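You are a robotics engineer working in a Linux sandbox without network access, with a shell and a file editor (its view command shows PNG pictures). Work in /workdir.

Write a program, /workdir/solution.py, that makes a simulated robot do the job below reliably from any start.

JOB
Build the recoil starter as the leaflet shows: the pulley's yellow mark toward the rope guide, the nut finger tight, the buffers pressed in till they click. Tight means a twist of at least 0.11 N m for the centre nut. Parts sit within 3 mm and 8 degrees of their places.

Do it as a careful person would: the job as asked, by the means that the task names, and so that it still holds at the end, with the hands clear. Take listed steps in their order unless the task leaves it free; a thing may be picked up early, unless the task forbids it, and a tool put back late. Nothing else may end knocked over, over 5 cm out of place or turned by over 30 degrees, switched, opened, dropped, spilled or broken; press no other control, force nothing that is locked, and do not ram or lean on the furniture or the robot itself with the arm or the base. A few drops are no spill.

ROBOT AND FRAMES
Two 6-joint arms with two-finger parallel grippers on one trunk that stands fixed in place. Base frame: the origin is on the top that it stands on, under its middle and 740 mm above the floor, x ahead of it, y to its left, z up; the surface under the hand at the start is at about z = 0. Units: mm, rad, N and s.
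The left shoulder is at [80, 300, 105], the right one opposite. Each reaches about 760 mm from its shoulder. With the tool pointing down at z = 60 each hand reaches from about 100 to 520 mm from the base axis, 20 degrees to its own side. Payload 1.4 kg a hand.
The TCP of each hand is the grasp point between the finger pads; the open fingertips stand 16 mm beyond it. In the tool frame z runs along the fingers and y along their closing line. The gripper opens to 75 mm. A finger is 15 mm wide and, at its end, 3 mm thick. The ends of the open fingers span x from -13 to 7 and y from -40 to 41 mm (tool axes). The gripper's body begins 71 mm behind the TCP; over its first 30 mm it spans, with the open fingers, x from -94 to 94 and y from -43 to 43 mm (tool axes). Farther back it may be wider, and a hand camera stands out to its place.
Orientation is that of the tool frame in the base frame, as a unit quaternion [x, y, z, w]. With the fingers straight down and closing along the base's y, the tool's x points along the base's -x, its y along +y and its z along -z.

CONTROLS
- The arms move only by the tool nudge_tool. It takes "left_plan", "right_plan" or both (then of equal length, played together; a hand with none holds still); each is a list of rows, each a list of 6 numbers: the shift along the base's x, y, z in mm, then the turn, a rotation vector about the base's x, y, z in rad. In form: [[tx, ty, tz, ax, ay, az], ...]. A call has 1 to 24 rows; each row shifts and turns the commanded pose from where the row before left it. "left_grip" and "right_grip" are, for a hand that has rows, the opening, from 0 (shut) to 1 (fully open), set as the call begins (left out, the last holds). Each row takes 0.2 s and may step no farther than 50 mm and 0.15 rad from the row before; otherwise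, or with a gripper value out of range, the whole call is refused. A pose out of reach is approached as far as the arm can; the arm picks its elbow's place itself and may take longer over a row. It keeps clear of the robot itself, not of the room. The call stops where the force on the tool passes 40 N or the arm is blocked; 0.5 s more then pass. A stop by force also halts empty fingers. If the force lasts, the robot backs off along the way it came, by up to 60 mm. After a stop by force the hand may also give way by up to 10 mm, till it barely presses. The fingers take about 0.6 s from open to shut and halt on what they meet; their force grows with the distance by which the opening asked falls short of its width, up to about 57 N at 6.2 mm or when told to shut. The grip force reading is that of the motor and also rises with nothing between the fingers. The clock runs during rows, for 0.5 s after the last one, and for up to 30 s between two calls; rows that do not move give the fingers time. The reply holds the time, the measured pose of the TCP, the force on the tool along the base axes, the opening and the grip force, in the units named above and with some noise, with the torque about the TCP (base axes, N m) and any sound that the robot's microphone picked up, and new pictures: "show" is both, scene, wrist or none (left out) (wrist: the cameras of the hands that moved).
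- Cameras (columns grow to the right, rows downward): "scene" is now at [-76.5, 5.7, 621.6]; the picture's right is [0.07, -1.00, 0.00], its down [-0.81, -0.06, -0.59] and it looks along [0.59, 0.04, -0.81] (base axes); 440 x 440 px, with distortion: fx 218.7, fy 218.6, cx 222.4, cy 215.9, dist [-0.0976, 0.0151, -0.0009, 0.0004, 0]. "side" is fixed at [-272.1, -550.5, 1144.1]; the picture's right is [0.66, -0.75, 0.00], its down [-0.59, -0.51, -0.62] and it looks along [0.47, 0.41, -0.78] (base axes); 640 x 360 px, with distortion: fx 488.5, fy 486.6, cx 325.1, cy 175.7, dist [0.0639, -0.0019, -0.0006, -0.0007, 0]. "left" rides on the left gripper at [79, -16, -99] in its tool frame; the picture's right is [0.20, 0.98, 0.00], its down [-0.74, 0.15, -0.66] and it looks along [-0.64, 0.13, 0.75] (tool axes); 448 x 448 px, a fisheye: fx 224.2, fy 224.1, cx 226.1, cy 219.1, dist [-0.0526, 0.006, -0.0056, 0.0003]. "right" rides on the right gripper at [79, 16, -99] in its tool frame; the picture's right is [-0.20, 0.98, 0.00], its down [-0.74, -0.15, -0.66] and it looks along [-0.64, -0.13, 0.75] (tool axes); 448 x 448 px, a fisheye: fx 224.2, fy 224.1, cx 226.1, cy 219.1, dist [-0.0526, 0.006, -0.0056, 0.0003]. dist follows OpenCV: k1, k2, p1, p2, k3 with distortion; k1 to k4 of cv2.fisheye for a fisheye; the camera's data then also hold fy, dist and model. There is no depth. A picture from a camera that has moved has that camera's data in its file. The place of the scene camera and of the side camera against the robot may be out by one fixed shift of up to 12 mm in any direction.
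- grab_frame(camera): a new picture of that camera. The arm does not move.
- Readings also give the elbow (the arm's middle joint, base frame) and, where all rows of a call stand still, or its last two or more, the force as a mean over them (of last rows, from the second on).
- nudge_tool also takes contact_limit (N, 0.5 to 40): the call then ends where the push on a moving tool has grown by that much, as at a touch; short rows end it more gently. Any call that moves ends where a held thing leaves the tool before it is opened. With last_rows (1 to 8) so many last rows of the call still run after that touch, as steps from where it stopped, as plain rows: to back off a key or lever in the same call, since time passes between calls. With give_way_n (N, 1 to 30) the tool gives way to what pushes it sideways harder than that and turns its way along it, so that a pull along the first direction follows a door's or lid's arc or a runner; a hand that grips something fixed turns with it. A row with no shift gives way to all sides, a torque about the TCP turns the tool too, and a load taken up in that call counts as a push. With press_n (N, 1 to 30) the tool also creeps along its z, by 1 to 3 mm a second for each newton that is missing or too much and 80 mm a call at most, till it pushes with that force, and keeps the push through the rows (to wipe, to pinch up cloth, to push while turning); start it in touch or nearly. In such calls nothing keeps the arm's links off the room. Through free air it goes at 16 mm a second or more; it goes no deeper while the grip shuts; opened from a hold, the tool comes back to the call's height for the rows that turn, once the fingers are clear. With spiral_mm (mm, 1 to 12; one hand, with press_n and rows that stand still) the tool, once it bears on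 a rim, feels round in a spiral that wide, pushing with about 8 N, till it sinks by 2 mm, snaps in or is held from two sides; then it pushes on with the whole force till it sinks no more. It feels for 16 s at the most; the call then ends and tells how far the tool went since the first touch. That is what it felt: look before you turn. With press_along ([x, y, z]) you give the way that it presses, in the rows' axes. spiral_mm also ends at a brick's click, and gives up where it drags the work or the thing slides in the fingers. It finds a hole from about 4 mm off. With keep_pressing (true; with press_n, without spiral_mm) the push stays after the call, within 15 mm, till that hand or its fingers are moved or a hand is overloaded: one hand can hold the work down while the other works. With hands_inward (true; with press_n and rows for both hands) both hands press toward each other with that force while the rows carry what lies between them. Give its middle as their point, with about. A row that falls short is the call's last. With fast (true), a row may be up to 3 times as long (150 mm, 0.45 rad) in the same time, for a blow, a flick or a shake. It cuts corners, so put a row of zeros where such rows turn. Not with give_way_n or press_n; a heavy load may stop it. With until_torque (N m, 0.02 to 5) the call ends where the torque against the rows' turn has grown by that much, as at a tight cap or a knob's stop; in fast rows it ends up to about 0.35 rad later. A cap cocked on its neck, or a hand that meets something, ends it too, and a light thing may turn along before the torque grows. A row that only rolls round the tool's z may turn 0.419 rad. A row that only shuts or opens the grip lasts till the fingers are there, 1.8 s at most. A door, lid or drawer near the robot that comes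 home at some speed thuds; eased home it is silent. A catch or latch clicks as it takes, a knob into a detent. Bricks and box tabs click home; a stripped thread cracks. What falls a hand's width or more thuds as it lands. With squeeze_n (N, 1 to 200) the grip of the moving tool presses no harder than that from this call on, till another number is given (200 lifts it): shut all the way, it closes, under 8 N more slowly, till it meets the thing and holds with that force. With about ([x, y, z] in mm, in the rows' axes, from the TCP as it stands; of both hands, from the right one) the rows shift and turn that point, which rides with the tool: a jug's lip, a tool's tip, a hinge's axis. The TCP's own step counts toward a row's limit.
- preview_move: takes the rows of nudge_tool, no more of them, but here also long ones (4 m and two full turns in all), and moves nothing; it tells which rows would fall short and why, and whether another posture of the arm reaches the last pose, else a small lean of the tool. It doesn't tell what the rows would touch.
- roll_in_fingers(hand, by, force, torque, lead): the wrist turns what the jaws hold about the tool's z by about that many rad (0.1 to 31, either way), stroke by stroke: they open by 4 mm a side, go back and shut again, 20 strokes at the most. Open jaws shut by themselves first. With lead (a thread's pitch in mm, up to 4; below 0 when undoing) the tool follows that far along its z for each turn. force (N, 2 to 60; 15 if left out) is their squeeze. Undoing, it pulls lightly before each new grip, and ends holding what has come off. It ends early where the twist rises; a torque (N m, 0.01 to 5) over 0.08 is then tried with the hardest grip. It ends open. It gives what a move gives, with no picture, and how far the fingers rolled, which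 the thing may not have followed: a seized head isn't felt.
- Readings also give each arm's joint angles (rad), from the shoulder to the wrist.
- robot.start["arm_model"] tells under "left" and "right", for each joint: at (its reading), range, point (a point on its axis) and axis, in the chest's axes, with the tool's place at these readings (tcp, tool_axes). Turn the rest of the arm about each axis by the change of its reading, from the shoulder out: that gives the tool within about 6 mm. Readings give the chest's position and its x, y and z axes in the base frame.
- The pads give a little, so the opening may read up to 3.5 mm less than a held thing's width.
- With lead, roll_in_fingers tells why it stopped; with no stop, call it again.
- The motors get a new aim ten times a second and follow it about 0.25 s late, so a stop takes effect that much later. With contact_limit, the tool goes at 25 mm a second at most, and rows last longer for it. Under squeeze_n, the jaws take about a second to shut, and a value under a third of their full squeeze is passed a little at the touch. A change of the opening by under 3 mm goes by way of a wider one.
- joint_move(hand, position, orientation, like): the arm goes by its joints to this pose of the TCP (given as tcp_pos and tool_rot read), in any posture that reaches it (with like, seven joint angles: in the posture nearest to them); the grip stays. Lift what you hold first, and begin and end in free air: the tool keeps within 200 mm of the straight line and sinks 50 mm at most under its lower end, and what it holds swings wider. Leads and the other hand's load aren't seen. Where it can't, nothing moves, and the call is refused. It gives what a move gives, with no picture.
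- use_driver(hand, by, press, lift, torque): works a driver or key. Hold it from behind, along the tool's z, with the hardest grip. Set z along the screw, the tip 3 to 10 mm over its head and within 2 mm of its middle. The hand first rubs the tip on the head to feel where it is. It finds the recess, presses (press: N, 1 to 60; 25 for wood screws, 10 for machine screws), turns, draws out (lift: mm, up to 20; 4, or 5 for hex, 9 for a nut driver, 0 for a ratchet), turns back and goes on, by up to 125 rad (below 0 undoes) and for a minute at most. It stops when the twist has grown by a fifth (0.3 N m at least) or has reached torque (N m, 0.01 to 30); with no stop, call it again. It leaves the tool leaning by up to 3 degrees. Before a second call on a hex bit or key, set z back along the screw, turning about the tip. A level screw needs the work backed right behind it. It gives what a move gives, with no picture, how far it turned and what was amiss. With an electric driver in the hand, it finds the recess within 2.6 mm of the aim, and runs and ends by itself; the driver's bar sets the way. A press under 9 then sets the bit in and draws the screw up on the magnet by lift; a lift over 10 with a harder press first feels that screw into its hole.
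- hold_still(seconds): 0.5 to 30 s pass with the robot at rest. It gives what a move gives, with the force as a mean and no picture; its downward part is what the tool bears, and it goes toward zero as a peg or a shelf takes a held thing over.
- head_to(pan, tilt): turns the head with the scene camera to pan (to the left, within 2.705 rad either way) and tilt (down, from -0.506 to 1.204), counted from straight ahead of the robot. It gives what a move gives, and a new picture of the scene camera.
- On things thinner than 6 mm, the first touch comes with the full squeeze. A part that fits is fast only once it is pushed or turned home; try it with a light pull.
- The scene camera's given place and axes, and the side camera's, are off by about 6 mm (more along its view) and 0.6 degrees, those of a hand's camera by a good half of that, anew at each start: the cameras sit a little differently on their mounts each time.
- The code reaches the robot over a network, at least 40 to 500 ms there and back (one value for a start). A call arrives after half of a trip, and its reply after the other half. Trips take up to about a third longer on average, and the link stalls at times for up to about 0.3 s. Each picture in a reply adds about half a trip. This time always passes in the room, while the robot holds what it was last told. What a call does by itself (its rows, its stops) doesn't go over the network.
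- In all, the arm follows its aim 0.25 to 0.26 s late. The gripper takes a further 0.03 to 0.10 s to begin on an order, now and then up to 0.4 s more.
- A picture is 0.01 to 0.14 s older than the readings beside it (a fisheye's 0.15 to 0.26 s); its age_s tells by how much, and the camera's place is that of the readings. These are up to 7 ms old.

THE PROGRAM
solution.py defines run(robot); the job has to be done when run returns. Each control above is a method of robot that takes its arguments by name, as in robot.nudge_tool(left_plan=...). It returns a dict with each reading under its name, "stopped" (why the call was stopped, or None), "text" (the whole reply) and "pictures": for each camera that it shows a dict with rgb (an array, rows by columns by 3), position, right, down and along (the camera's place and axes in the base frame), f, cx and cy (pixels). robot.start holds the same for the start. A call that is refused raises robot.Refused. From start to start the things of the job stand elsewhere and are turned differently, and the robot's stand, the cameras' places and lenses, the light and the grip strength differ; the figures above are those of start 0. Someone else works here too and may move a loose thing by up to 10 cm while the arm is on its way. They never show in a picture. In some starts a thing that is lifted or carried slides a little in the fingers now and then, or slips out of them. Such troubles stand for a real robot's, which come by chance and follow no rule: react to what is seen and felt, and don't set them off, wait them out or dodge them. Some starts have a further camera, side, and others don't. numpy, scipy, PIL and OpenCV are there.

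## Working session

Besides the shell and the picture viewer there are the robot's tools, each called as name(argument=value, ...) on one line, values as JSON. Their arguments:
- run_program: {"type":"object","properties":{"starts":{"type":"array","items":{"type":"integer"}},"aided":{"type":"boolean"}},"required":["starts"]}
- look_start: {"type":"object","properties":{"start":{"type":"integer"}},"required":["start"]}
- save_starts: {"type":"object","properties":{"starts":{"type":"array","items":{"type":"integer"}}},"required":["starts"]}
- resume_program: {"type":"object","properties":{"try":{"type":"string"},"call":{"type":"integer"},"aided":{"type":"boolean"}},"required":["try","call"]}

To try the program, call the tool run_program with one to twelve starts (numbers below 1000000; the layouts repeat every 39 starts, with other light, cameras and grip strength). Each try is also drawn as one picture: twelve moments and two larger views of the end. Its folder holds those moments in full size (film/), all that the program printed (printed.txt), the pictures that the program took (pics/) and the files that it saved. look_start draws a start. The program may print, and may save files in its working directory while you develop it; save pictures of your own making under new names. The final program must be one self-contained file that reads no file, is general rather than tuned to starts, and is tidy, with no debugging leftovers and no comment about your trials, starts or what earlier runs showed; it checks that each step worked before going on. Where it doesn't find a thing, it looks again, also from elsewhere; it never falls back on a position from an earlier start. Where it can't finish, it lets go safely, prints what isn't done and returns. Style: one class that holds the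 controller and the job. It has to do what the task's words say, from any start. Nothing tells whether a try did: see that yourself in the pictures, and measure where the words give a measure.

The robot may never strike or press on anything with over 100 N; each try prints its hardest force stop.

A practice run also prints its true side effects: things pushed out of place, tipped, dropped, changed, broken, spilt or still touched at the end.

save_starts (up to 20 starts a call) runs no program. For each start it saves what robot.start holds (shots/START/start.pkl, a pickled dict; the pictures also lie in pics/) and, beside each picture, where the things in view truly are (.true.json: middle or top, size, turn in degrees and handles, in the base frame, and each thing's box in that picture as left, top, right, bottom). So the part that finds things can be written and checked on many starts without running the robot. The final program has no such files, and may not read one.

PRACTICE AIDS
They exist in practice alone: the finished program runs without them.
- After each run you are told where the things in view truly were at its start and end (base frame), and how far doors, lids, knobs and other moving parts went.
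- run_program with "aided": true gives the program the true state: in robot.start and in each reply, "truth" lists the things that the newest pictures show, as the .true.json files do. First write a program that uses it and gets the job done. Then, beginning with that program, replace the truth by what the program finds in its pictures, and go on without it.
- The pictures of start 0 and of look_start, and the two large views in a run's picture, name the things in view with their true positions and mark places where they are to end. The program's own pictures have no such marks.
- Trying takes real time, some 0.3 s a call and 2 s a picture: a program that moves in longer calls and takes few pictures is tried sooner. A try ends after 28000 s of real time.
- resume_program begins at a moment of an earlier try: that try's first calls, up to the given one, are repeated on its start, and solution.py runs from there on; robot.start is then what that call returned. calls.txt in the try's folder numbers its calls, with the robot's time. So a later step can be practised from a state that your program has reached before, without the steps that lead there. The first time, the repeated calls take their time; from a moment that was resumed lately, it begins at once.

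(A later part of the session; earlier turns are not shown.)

View /workdir/v/a.png

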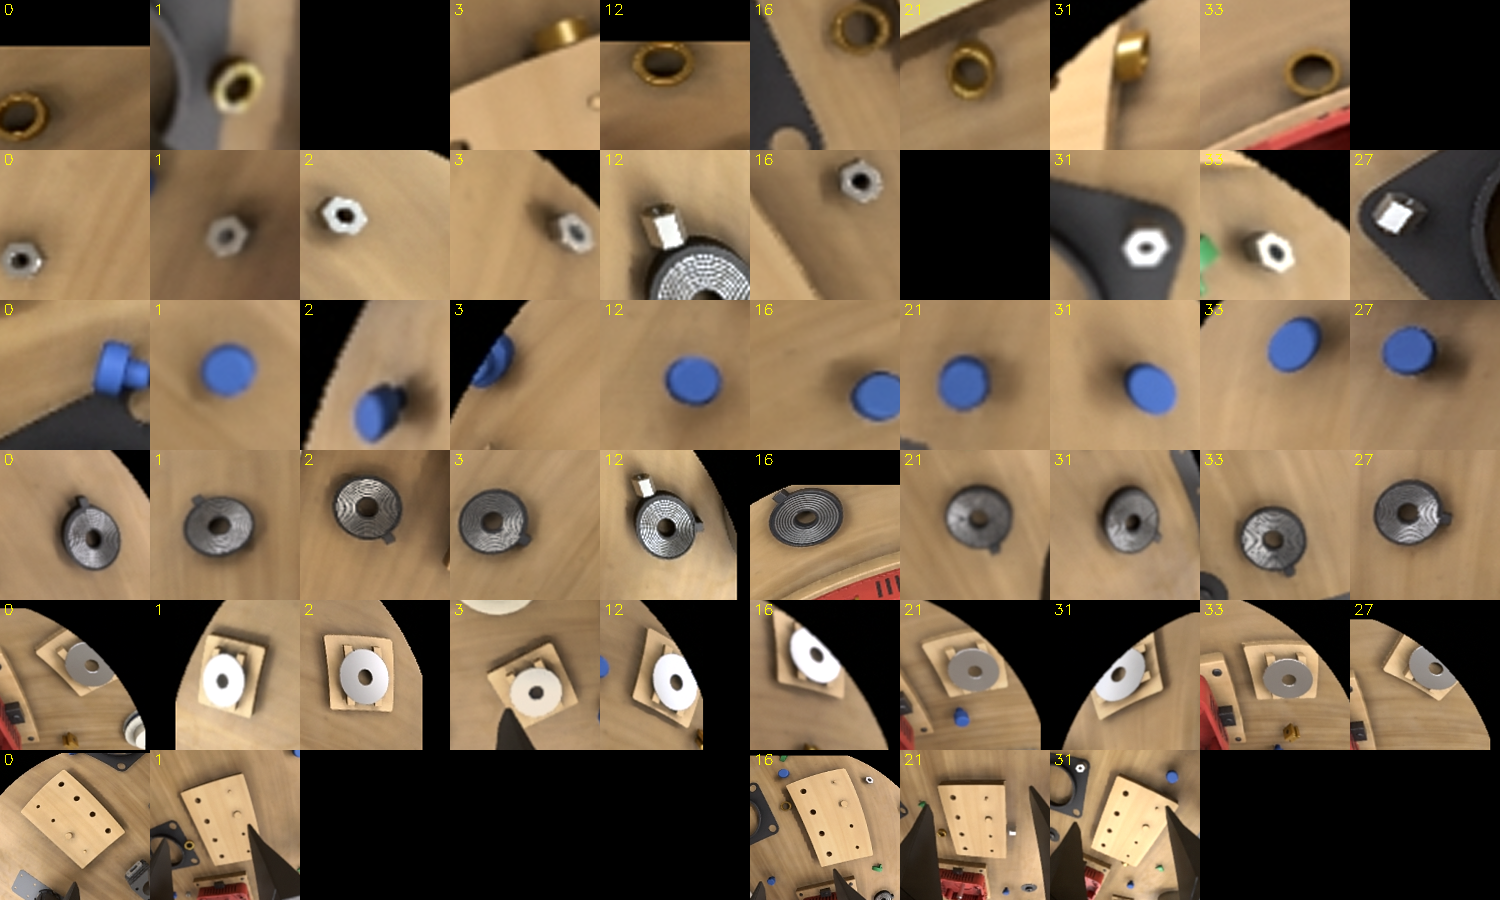

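```bash
cd /workdir; ls; ls src tools mains; wc -l src/*.py
```

```text
build
data
mains
pics
py
runs
shots
solution.py
src
start0
tools
v
mains:
survey.py

src:
a_geometry.py
b_solids.py
c_parts.py
d_vision.py
e_room.py
f_finding.py
m_control.py

tools:
ba1.py
ba2.py
ba3.py
ba4.py
base0.py
cam.py
crops.py
debug_head.py
dev.py
dims.py
ed.py
fake.py
fing.py
match.py
meas.py
replay.py
sv.py
tr.py
  179 src/a_geometry.py
  126 src/b_solids.py
   79 src/c_parts.py
  232 src/d_vision.py
  110 src/e_room.py
  122 src/f_finding.py
  330 src/m_control.py
 1178 total
```

```bash
cd /workdir; cat src/a_geometry.py src/b_solids.py src/c_parts.py
```

```text
"""Builds the recoil starter as its leaflet shows.

Lengths are in mm. A pose is a 4 x 4 matrix. The "read" frame is what the motors report; the
"world" is the frame that the cameras establish, with the bench top at z = 0.
"""
import functools
import itertools
from types import SimpleNamespace

import cv2
import numpy as np
from scipy import ndimage
from scipy.optimize import least_squares
from scipy.spatial.transform import Rotation

cv2.setNumThreads(1)

# ---------------------------------------------------------------- poses

DEG = np.pi / 180
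X, Y, Z = np.eye(3)


def unit(v):
    return v / (np.linalg.norm(v, axis=-1, keepdims=True) + 1e-12)


def shift(x=0.0, y=0.0, z=0.0):
    pose = np.eye(4)
    pose[:3, 3] = x, y, z
    return pose


def turn(rotvec):
    pose = np.eye(4)
    pose[:3, :3] = cv2.Rodrigues(np.asarray(rotvec, float))[0]
    return pose


def inverse(pose):
    out = np.eye(4)
    out[:3, :3] = pose[:3, :3].T
    out[:3, 3] = -pose[:3, 3] @ pose[:3, :3]
    return out


def carry(pose, points):
    return np.asarray(points, float) @ pose[:3, :3].T + pose[:3, 3]


def stepped(pose, step):
    """The pose shifted by step[:3] and turned about its own origin by step[3:]."""
    out = turn(step[3:]) @ pose
    out[:3, 3] = pose[:3, 3] + step[:3]
    return out


def step_between(a, b):
    m = b[:3, :3] @ a[:3, :3].T
    v = np.array([m[2, 1] - m[1, 2], m[0, 2] - m[2, 0], m[1, 0] - m[0, 1]]) / 2
    cosine = (np.trace(m) - 1) / 2
    if cosine < -0.9:
        v = Rotation.from_matrix(m).as_rotvec()
    else:
        v = unit(v) * np.arctan2(np.linalg.norm(v), cosine)
    return np.r_[b[:3, 3] - a[:3, 3], v]


def heading(v):
    return np.arctan2(v[1], v[0])


def wrapped(angle, period=2 * np.pi):
    return (angle + period / 2) % period - period / 2


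def tilt_of(pose):
    return np.arccos(np.clip(pose[2, 2], -1, 1))


# ---------------------------------------------------------------- the arms

HANDS = ("left", "right")
SIDE = {"left": 1, "right": -1}
OTHER = {"left": "right", "right": "left"}
DOWN = np.diag([-1.0, 1, -1, 1])
UPPER_ARM, FOREARM, ELBOW_BEND, WRIST = 264.03, 252.25, 0.2401, 74.0
WRIST_TO_TCP = np.array([44.0, 0, 166.3])
JOINT_RANGE = np.array([[-2.58, 2.58], [-1.536, 2.059], [0.45, 3.054], [-1.536, 1.536],
                        [0.035, 3.107], [-2.059, 2.059]])
MOUNT = {"left": shift(79, -16.4, -99.3) @ turn([-0.59983, -0.48817, 1.30321]),
         "right": shift(79, 16.4, -99.3) @ turn([-0.51469, -0.63268, 1.68905])}
FULL_GAP = 75.0
TIP = 16.0


def arm_base(hand):
    return np.array([60.0, 300.0 * SIDE[hand], 105.0])


def forward(hand, q):
    s, fore = SIDE[hand], q[1] + q[2] - ELBOW_BEND
    wrist = shift(20 + UPPER_ARM * np.sin(q[1]) + FOREARM * np.sin(fore), 0,
                  UPPER_ARM * np.cos(q[1]) + FOREARM * np.cos(fore))
    return (shift(*arm_base(hand)) @ turn(-s * q[0] * Z) @ wrist
            @ turn((q[1] + q[2] + q[3] - np.pi) * Y) @ shift(z=-WRIST)
            @ turn(s * (q[4] - np.pi / 2) * X) @ turn(s * q[5] * Z) @ DOWN @ shift(*WRIST_TO_TCP))


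def backward(hand, pose):
    """Joint angles for tool poses (of any array shape); out of reach, the elbow is straight."""
    s, m = SIDE[hand], pose[..., :3, :3]
    x, y, z = np.moveaxis(pose[..., :3, 3] - m @ WRIST_TO_TCP - arm_base(hand), -1, 0)
    yaw = np.arctan2(y, x)
    cos, sin = np.cos(yaw)[..., None], np.sin(yaw)[..., None]
    ahead, aside = cos * m[..., 0, :] + sin * m[..., 1, :], cos * m[..., 1, :] - sin * m[..., 0, :]
    pitch = np.arctan2(-ahead[..., 2], -m[..., 2, 2])
    out, up = np.hypot(x, y) - 20 + WRIST * np.sin(pitch), z + WRIST * np.cos(pitch)
    bend = np.arccos(np.clip((out ** 2 + up ** 2 - UPPER_ARM ** 2 - FOREARM ** 2) / (2 * UPPER_ARM * FOREARM), -1, 1))
    lift = np.arctan2(out, up) - np.arctan2(FOREARM * np.sin(bend), UPPER_ARM + FOREARM * np.cos(bend))
    return np.stack([-s * yaw, lift, bend + ELBOW_BEND, pitch + np.pi - lift - bend - ELBOW_BEND,
                     np.pi / 2 + s * np.arcsin(np.clip(aside[..., 2], -1, 1)),
                     s * np.arctan2(-aside[..., 0], aside[..., 1])], -1)


def leeway(q):
    """The least distance of joint angles from a limit."""
    return np.minimum(q - JOINT_RANGE[:, 0], JOINT_RANGE[:, 1] - q).min(-1)


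# An arm's error: 6 joint offsets, 4 sags, the base's shift and tilt, the tool's shift and tilt.
ERROR_SIZE = np.r_[np.array([0.7, 0.7, 0.7, 3, 3, 3, 0.6, 0.6, 2, 2]) * DEG,
                   12, 12, 8, 0.8 * DEG, 0.8 * DEG, 0.7, 0.7, 0.7, 0.25 * DEG, 0.25 * DEG]


def joint_error(q, error):
    _, lift, elbow, wrist, lean, _ = np.moveaxis(q, -1, 0)
    pitch = lift + elbow + wrist - np.pi
    hang = -np.sin(pitch) * np.sin(lean)
    fore = np.sin(lift + elbow - ELBOW_BEND) + 0.4 * hang
    load = [0 * lift, np.sin(lift) + 0.7 * fore - 1, fore - 1, hang, np.cos(lean) * np.cos(pitch), 0 * lift]
    return error[:6] + np.stack(load, -1) * np.r_[0, error[6:10], 0]


def end_errors(hand, error):
    base = shift(*arm_base(hand))
    return (shift(*error[10:13]) @ base @ turn([*error[13:15], 0]) @ inverse(base),
            shift(*error[15:18]) @ turn([*error[18:20], 0]))


def true_tool(hand, q, error):
    """Where the tool really is when the motors read these angles."""
    base, tool = end_errors(hand, error)
    return base @ forward(hand, q + joint_error(q, error)) @ tool


def true_joints(hand, pose, error):
    """The angles that the motors read when the tool really is at these poses."""
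    base, tool = end_errors(hand, error)
    q = real = backward(hand, inverse(base) @ pose @ inverse(tool))
    for _ in range(3):
        q = real - joint_error(q, error)
    return q


def posture(hand, bearing, reach, height, pitch=0.0, lean=0.0, roll=0.0):
    """A tool pose from where its wrist stands round the arm's base, the TCP's height and the wrist's angles."""
    pose = turn(bearing * Z) @ turn(-pitch * Y) @ turn(lean * X) @ turn(roll * Z) @ DOWN
    pose[:3, 3] = arm_base(hand) + reach * np.array([np.cos(bearing), np.sin(bearing), 0]) + pose[:3, :3] @ WRIST_TO_TCP
    pose[2, 3] = height
    return pose


def posture_of(hand, pose):
    s, q = SIDE[hand], backward(hand, pose)
    reach = np.linalg.norm((carry(pose, -WRIST_TO_TCP) - arm_base(hand))[:2])
    return np.array([-s * q[0], reach, pose[2, 3], np.pi - q[1:4].sum(), s * (q[4] - np.pi / 2), s * q[5]])


# ---------------------------------------------------------------- solids

def circle(radius, x=0.0, y=0.0):
    a = np.linspace(0, 2 * np.pi, 48, endpoint=False)
    return np.c_[x + radius * np.cos(a), y + radius * np.sin(a)]


def oblong(x0, x1, y0, y1):
    return np.array([[x0, y0], [x1, y0], [x1, y1], [x0, y1]], float)


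def rounded_square(half, radius):
    corners = []
    for k, (sx, sy) in enumerate(CORNERS):
        a = np.linspace(k, k + 1, 9) * np.pi / 2
        corners.append(np.c_[sx * (half - radius) + radius * np.cos(a), sy * (half - radius) + radius * np.sin(a)])
    return np.vstack(corners)


CORNERS = ((1, 1), (-1, 1), (-1, -1), (1, -1))


def shell(outline, *levels, hole=False):
    """An outline drawn up through levels; a level is z, or (z, how far the outline has grown)."""
    levels = [level if isinstance(level, tuple) else (level, 0.0) for level in levels]
    along = unit(np.roll(outline, -1, 0) - outline)
    normal = np.c_[along[:, 1], -along[:, 0]]
    mitre = unit(normal + np.roll(normal, 1, 0))
    mitre /= (mitre * normal).sum(1, keepdims=True)
    rings = np.array([np.c_[outline + mitre * grown, np.full(len(outline), z)] for z, grown in levels])
    return SimpleNamespace(rings=rings, hole=hole)


def sampled(starts, ends, first, second, spacing):
    """Points along a chain of segments, each with its tangent and the normals of its two faces."""
    lengths = np.linalg.norm(ends - starts, axis=1)
    total = np.r_[0, np.cumsum(lengths)]
    count = max(1, round(total[-1] / spacing))
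    at = (np.arange(count) + 0.5) * total[-1] / count
    k = np.searchsorted(total, at) - 1
    tangent = unit(ends - starts)[k]
    return np.stack([starts[k] + tangent * (at - total[k])[:, None], tangent, first[k], second[k]], 1)


def solid(colour, shells, paint=(), spacing=1.5, cell=0.5):
    """A body of shells: its edges (point, tangent, two face normals) and its voxels.

    paint holds closed outlines of marks on its faces, each with the normal of that face.
    """
    corners = np.vstack([s.rings.reshape(-1, 3) for s in shells if not s.hole])
    low = corners.min(0) - 1.5 * cell
    voxels = np.zeros(np.ceil((corners.max(0) - low) / cell + 3).astype(int)[::-1], np.uint8)
    edges = []
    for s in shells:
        rings, sign = s.rings, -1 if s.hole else 1
        for a, b in zip(rings, rings[1:]):
            for k, layer in enumerate(voxels):
                z = low[2] + k * cell
                if a[0, 2] <= z < b[0, 2]:
                    ring = a + (b - a) * (z - a[0, 2]) / (b[0, 2] - a[0, 2])
                    cv2.fillPoly(layer, [np.int32((ring - low)[:, :2] / cell * 16)], int(not s.hole), shift=4)
        ahead = np.roll(rings, -1, 1)
        cap = np.tile(Z, (1, rings.shape[1], 1))
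        faces = np.vstack([-cap, sign * unit(np.cross((ahead - rings)[:-1], np.diff(rings, axis=0))), cap])
        for k, ring in enumerate(rings):
            edges.append(sampled(ring, ahead[k], faces[k], faces[k + 1], spacing))
            if k and ring[0, 2] - rings[k - 1, 0, 2] > 0.6 * spacing:
                edges += [sampled(rings[k - 1, [j]], ring[[j]], faces[k, [j - 1]], faces[k, [j]], spacing)
                          for j in range(len(ring))]
    body = SimpleNamespace(colour=colour, low=low, cell=cell, voxels=voxels > 0, corners=corners,
                           middle=(corners.min(0) + corners.max(0)) / 2)
    body.radius = np.linalg.norm(corners - body.middle, axis=1).max()
    edges = np.vstack(edges)
    point, first, second = edges[:, 0], edges[:, 2], edges[:, 3]
    out, across = unit(first + second), unit(first - second)
    convex = (inside(body, point - 1.6 * cell * out) & ~inside(body, point + cell * (2 * out + 4 * across))
              & ~inside(body, point + cell * (2 * out - 4 * across)))
    marks = []
    for ring, normal in paint:
        ahead = np.roll(ring, -1, 0)
        inward = unit(np.cross(normal, ahead - ring))
        inward *= np.sign(((ring.mean(0) - ring) * inward).sum())
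        marks.append(sampled(ring, ahead, np.tile(normal, (len(ring), 1)), inward, 1.5 * spacing))
    body.edges = np.vstack([edges[convex]] + marks)
    body.painted = np.arange(len(body.edges)) >= convex.sum()
    return body


def inside(body, points):
    index = ((points - body.low) / body.cell + 0.5).astype(np.int32)
    nz, ny, nx = body.voxels.shape
    return body.voxels[index[..., 2].clip(0, nz - 1), index[..., 1].clip(0, ny - 1), index[..., 0].clip(0, nx - 1)]


def hidden(body, points, eye, skip=0.0):
    """Which of the points the body hides from the eye (all in the body's frame)."""
    ray = unit(eye - points)
    to_middle = body.middle - points
    nearest = (to_middle * ray).sum(1)
    half = np.sqrt(np.maximum(body.radius ** 2 - (to_middle ** 2).sum(1) + nearest ** 2, 0))
    near = np.maximum(nearest - half, skip)
    far = np.minimum(nearest + half, np.linalg.norm(eye - points, axis=1))
    test = far > near
    if test.any():
        at = near[test, None] + (far - near)[test, None] * np.linspace(0, 1, 48) ** (1.4 if skip else 1)
        test[test] = inside(body, points[test, None] + ray[test, None] * at[..., None]).any(1)
    return test


def flat(outline, z):
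    return np.c_[outline, np.full(len(outline), z)], Z



def finger(side, gap=0.0):
    """A finger's shell in the tool's frame; each level is z, back, front, inner face, outer face."""
    levels = ((-54, -65.7, 7, 3.5, 24.8), (-12.6, -29, 7, 0.9, 7.6), (14.3, -5.5, 7, 0.1, 2.8), (16, -4.8, 5.5, 0.6, 1.5))
    rings = [np.c_[oblong(back, front, *sorted(side * (gap / 2 + np.array(faces)))), np.full(4, z)]
             for z, back, front, *faces in levels]
    return SimpleNamespace(rings=np.array(rings), hole=False)


FINGER = {side: solid("black", [finger(side)], (), 50, 0.8) for side in (-1, 1)}
OPEN_JAWS = solid("black", [finger(side, FULL_GAP) for side in (-1, 1)], (), 1.0, 0.6)


# ---------------------------------------------------------------- the kit
# The housing's frame: z along the shaft from the bench up, the rope guide's notch toward -y.

PLATE_TOP, FLOOR, NOTCH, RIM, SHAFT_TOP, STUD_TOP, SOCKET = 18.0, 22.5, 37.0, 52.0, 68.2, 90.3, 52.0
PAWL_HOLE, HUB_TOP = 18.0, 23.3
PAWL_OUTLINE = np.array([[-4, -3], [0, -6], [3.5, -4.2], [5, 1], [2.5, 8], [-2, 15], [-6, 18], [-7, 17.3]])
HEXAGON = 8.0 * np.c_[np.sin(-np.arange(6) * np.pi / 3), np.cos(np.arange(6) * np.pi / 3)]


def housing_solid():
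    shells = [shell(rounded_square(66, 14), PLATE_TOP, RIM),
              shell(rounded_square(62, 10), FLOOR, RIM, hole=True),
              shell(oblong(-6.5, 6.5, -67, -60), NOTCH, RIM, hole=True)]
    for x, y in SOCKET * np.array(CORNERS):
        shells += [shell(circle(10.4, x, y), FLOOR, RIM - 0.8), shell(circle(5.8, x, y), RIM - 0.8, RIM + 2.9),
                   shell(circle(5, x, y), RIM - 12, RIM + 2.9, hole=True)]
    paint = [flat(oblong(-3, 3, -61, -43.5), FLOOR)]
    for k, x, (y, facing) in itertools.product(range(4), range(-40, 41, 8), ((-66, -Y), (-62, Y))):
        if k or abs(x) > 20:
            wall = turn(k * np.pi / 2 * Z)
            paint.append((carry(wall, np.insert(oblong(x - 1.6, x + 1.6, 26.3, 46), 1, y, 1)), carry(wall, facing)))
    return solid("red", shells, paint, 4.0, 0.8)


HOUSING = housing_solid()
SHAFT = solid("steel", [shell(circle(6.9), FLOOR, SHAFT_TOP - 2, (SHAFT_TOP, -1.8)),
                        shell(circle(2.8), SHAFT_TOP, STUD_TOP - 1, (STUD_TOP, -0.8))])
BODY = {
    "cassette": solid("black", [shell(circle(26), 0, 11), shell(oblong(24, 33, -4, 4), 0, 6.5),
                                shell(circle(7.5), 0, 11, hole=True)], [flat(circle(23), 11)], 2.0),
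    "disc": solid("steel", [shell(circle(26), 0, 1.5), shell(circle(7.5), 0, 1.5, hole=True)], (), 1.5, 0.4),
    "pulley": solid("white", [shell(circle(42), 0, 2.5), shell(circle(38), 2.5, 9), shell(circle(42), 9, 11.3),
                              shell(circle(27), 11.3, HUB_TOP), shell(circle(7.4), 0, HUB_TOP, hole=True)],
                    [flat(circle(3.2, x, 0), HUB_TOP) for x in (-PAWL_HOLE, PAWL_HOLE)]
                    + [flat(oblong(-3.5, 3.5, -41, -28), 11.3)], 2.0),
    "pawl": solid("green", [shell(PAWL_OUTLINE, 0, 8), shell(circle(2.6), (-9, -1.0), -8, 0)], (), 1.0, 0.3),
    "bush": solid("brass", [shell(circle(9.9), 0, 9), shell(circle(7.5), 0, 9, hole=True)], (), 1.0, 0.3),
    "retainer": solid("black", [shell(circle(24), 0, 2), shell(circle(10.5), 2, 11),
                                shell(circle(3.5), 0, 11, hole=True)]),
    "nut": solid("steel", [shell(HEXAGON, 0, 12), shell(circle(3.5), 0, 12, hole=True)], (), 1.0, 0.3),
    "guide": solid("brass", [shell(oblong(-10, 10, -7.5, -2.5), 0, 18), shell(oblong(-10, 10, 2.5, 7.5), 0, 18),
                             shell(oblong(-6, 6, -3, 3), 3, 18)], (), 1.0, 0.3),
    "baffle": solid("black", [shell(rounded_square(66, 14), 0, 2.7), shell(circle(48.9), 2.7, 15),
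                              shell(circle(44.8), 0, 15, hole=True)]
                    + [shell(circle(8, x, y), 0, 2.7, hole=True) for x, y in SOCKET * np.array(CORNERS)], (), 3.0, 0.6),
    "buffer": solid("blue", [shell(circle(4.6), (0, -1.2), 1.5, 10), shell(circle(9.5), 10, 20, (21, -1.0))],
                    (), 1.0, 0.3),
    "shim board": solid("pale", [shell(oblong(-36, 36, -36, 36), 0, 11), shell(oblong(11, 19, -28, 28), 11, 18),
                                 shell(oblong(-19, -11, -28, 28), 11, 18)], (), 2.5, 0.8),
    "parts board": solid("pale", [shell(oblong(-90, 90, -56, 56), 0, 18)], (), 4.0, 1.2),
}
SHEET = solid("white", [shell(oblong(-210, 210, 0, 310), -4, 0)], (), 10, 1.0)
COLUMN = solid("black", [shell(circle(45), 0, 400)], (), 50, 5.0)


def kind_of(count=1, order=24, rests=(), reversible=False, step=30):
    """order: how often it looks the same in a full turn; rests: turns by which it can lie other than upright."""
    return SimpleNamespace(count=count, order=order, rests=[np.eye(4), *rests], reversible=reversible, step=step * DEG)


ON_SIDE, UPSIDE_DOWN = turn(np.pi / 2 * X), turn(np.pi * X)
PAWL_ON_BACK, PAWL_ON_BELLY = (turn(-np.pi / 2 * Y) @ turn(angle * DEG * Z) for angle in (-12, 160.5))
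KIND = {
    "cassette": kind_of(order=1, step=15),
    "disc": kind_of(),
    "pulley": kind_of(order=1, step=12),
    "pawl": kind_of(2, 1, [PAWL_ON_BACK, PAWL_ON_BELLY, UPSIDE_DOWN]),
    "bush": kind_of(rests=[ON_SIDE], reversible=True),
    "retainer": kind_of(),
    "nut": kind_of(order=6, rests=[turn(np.pi / 2 * Y)], reversible=True, step=20),
    "guide": kind_of(order=2, rests=[ON_SIDE, turn(np.pi / 2 * Y)]),
    "baffle": kind_of(order=4),
    "buffer": kind_of(4, rests=[ON_SIDE, UPSIDE_DOWN]),
    "shim board": kind_of(order=2),
    "parts board": kind_of(order=2),
}
FLAT_THINGS = ("parts board", "shim board", "baffle")
```

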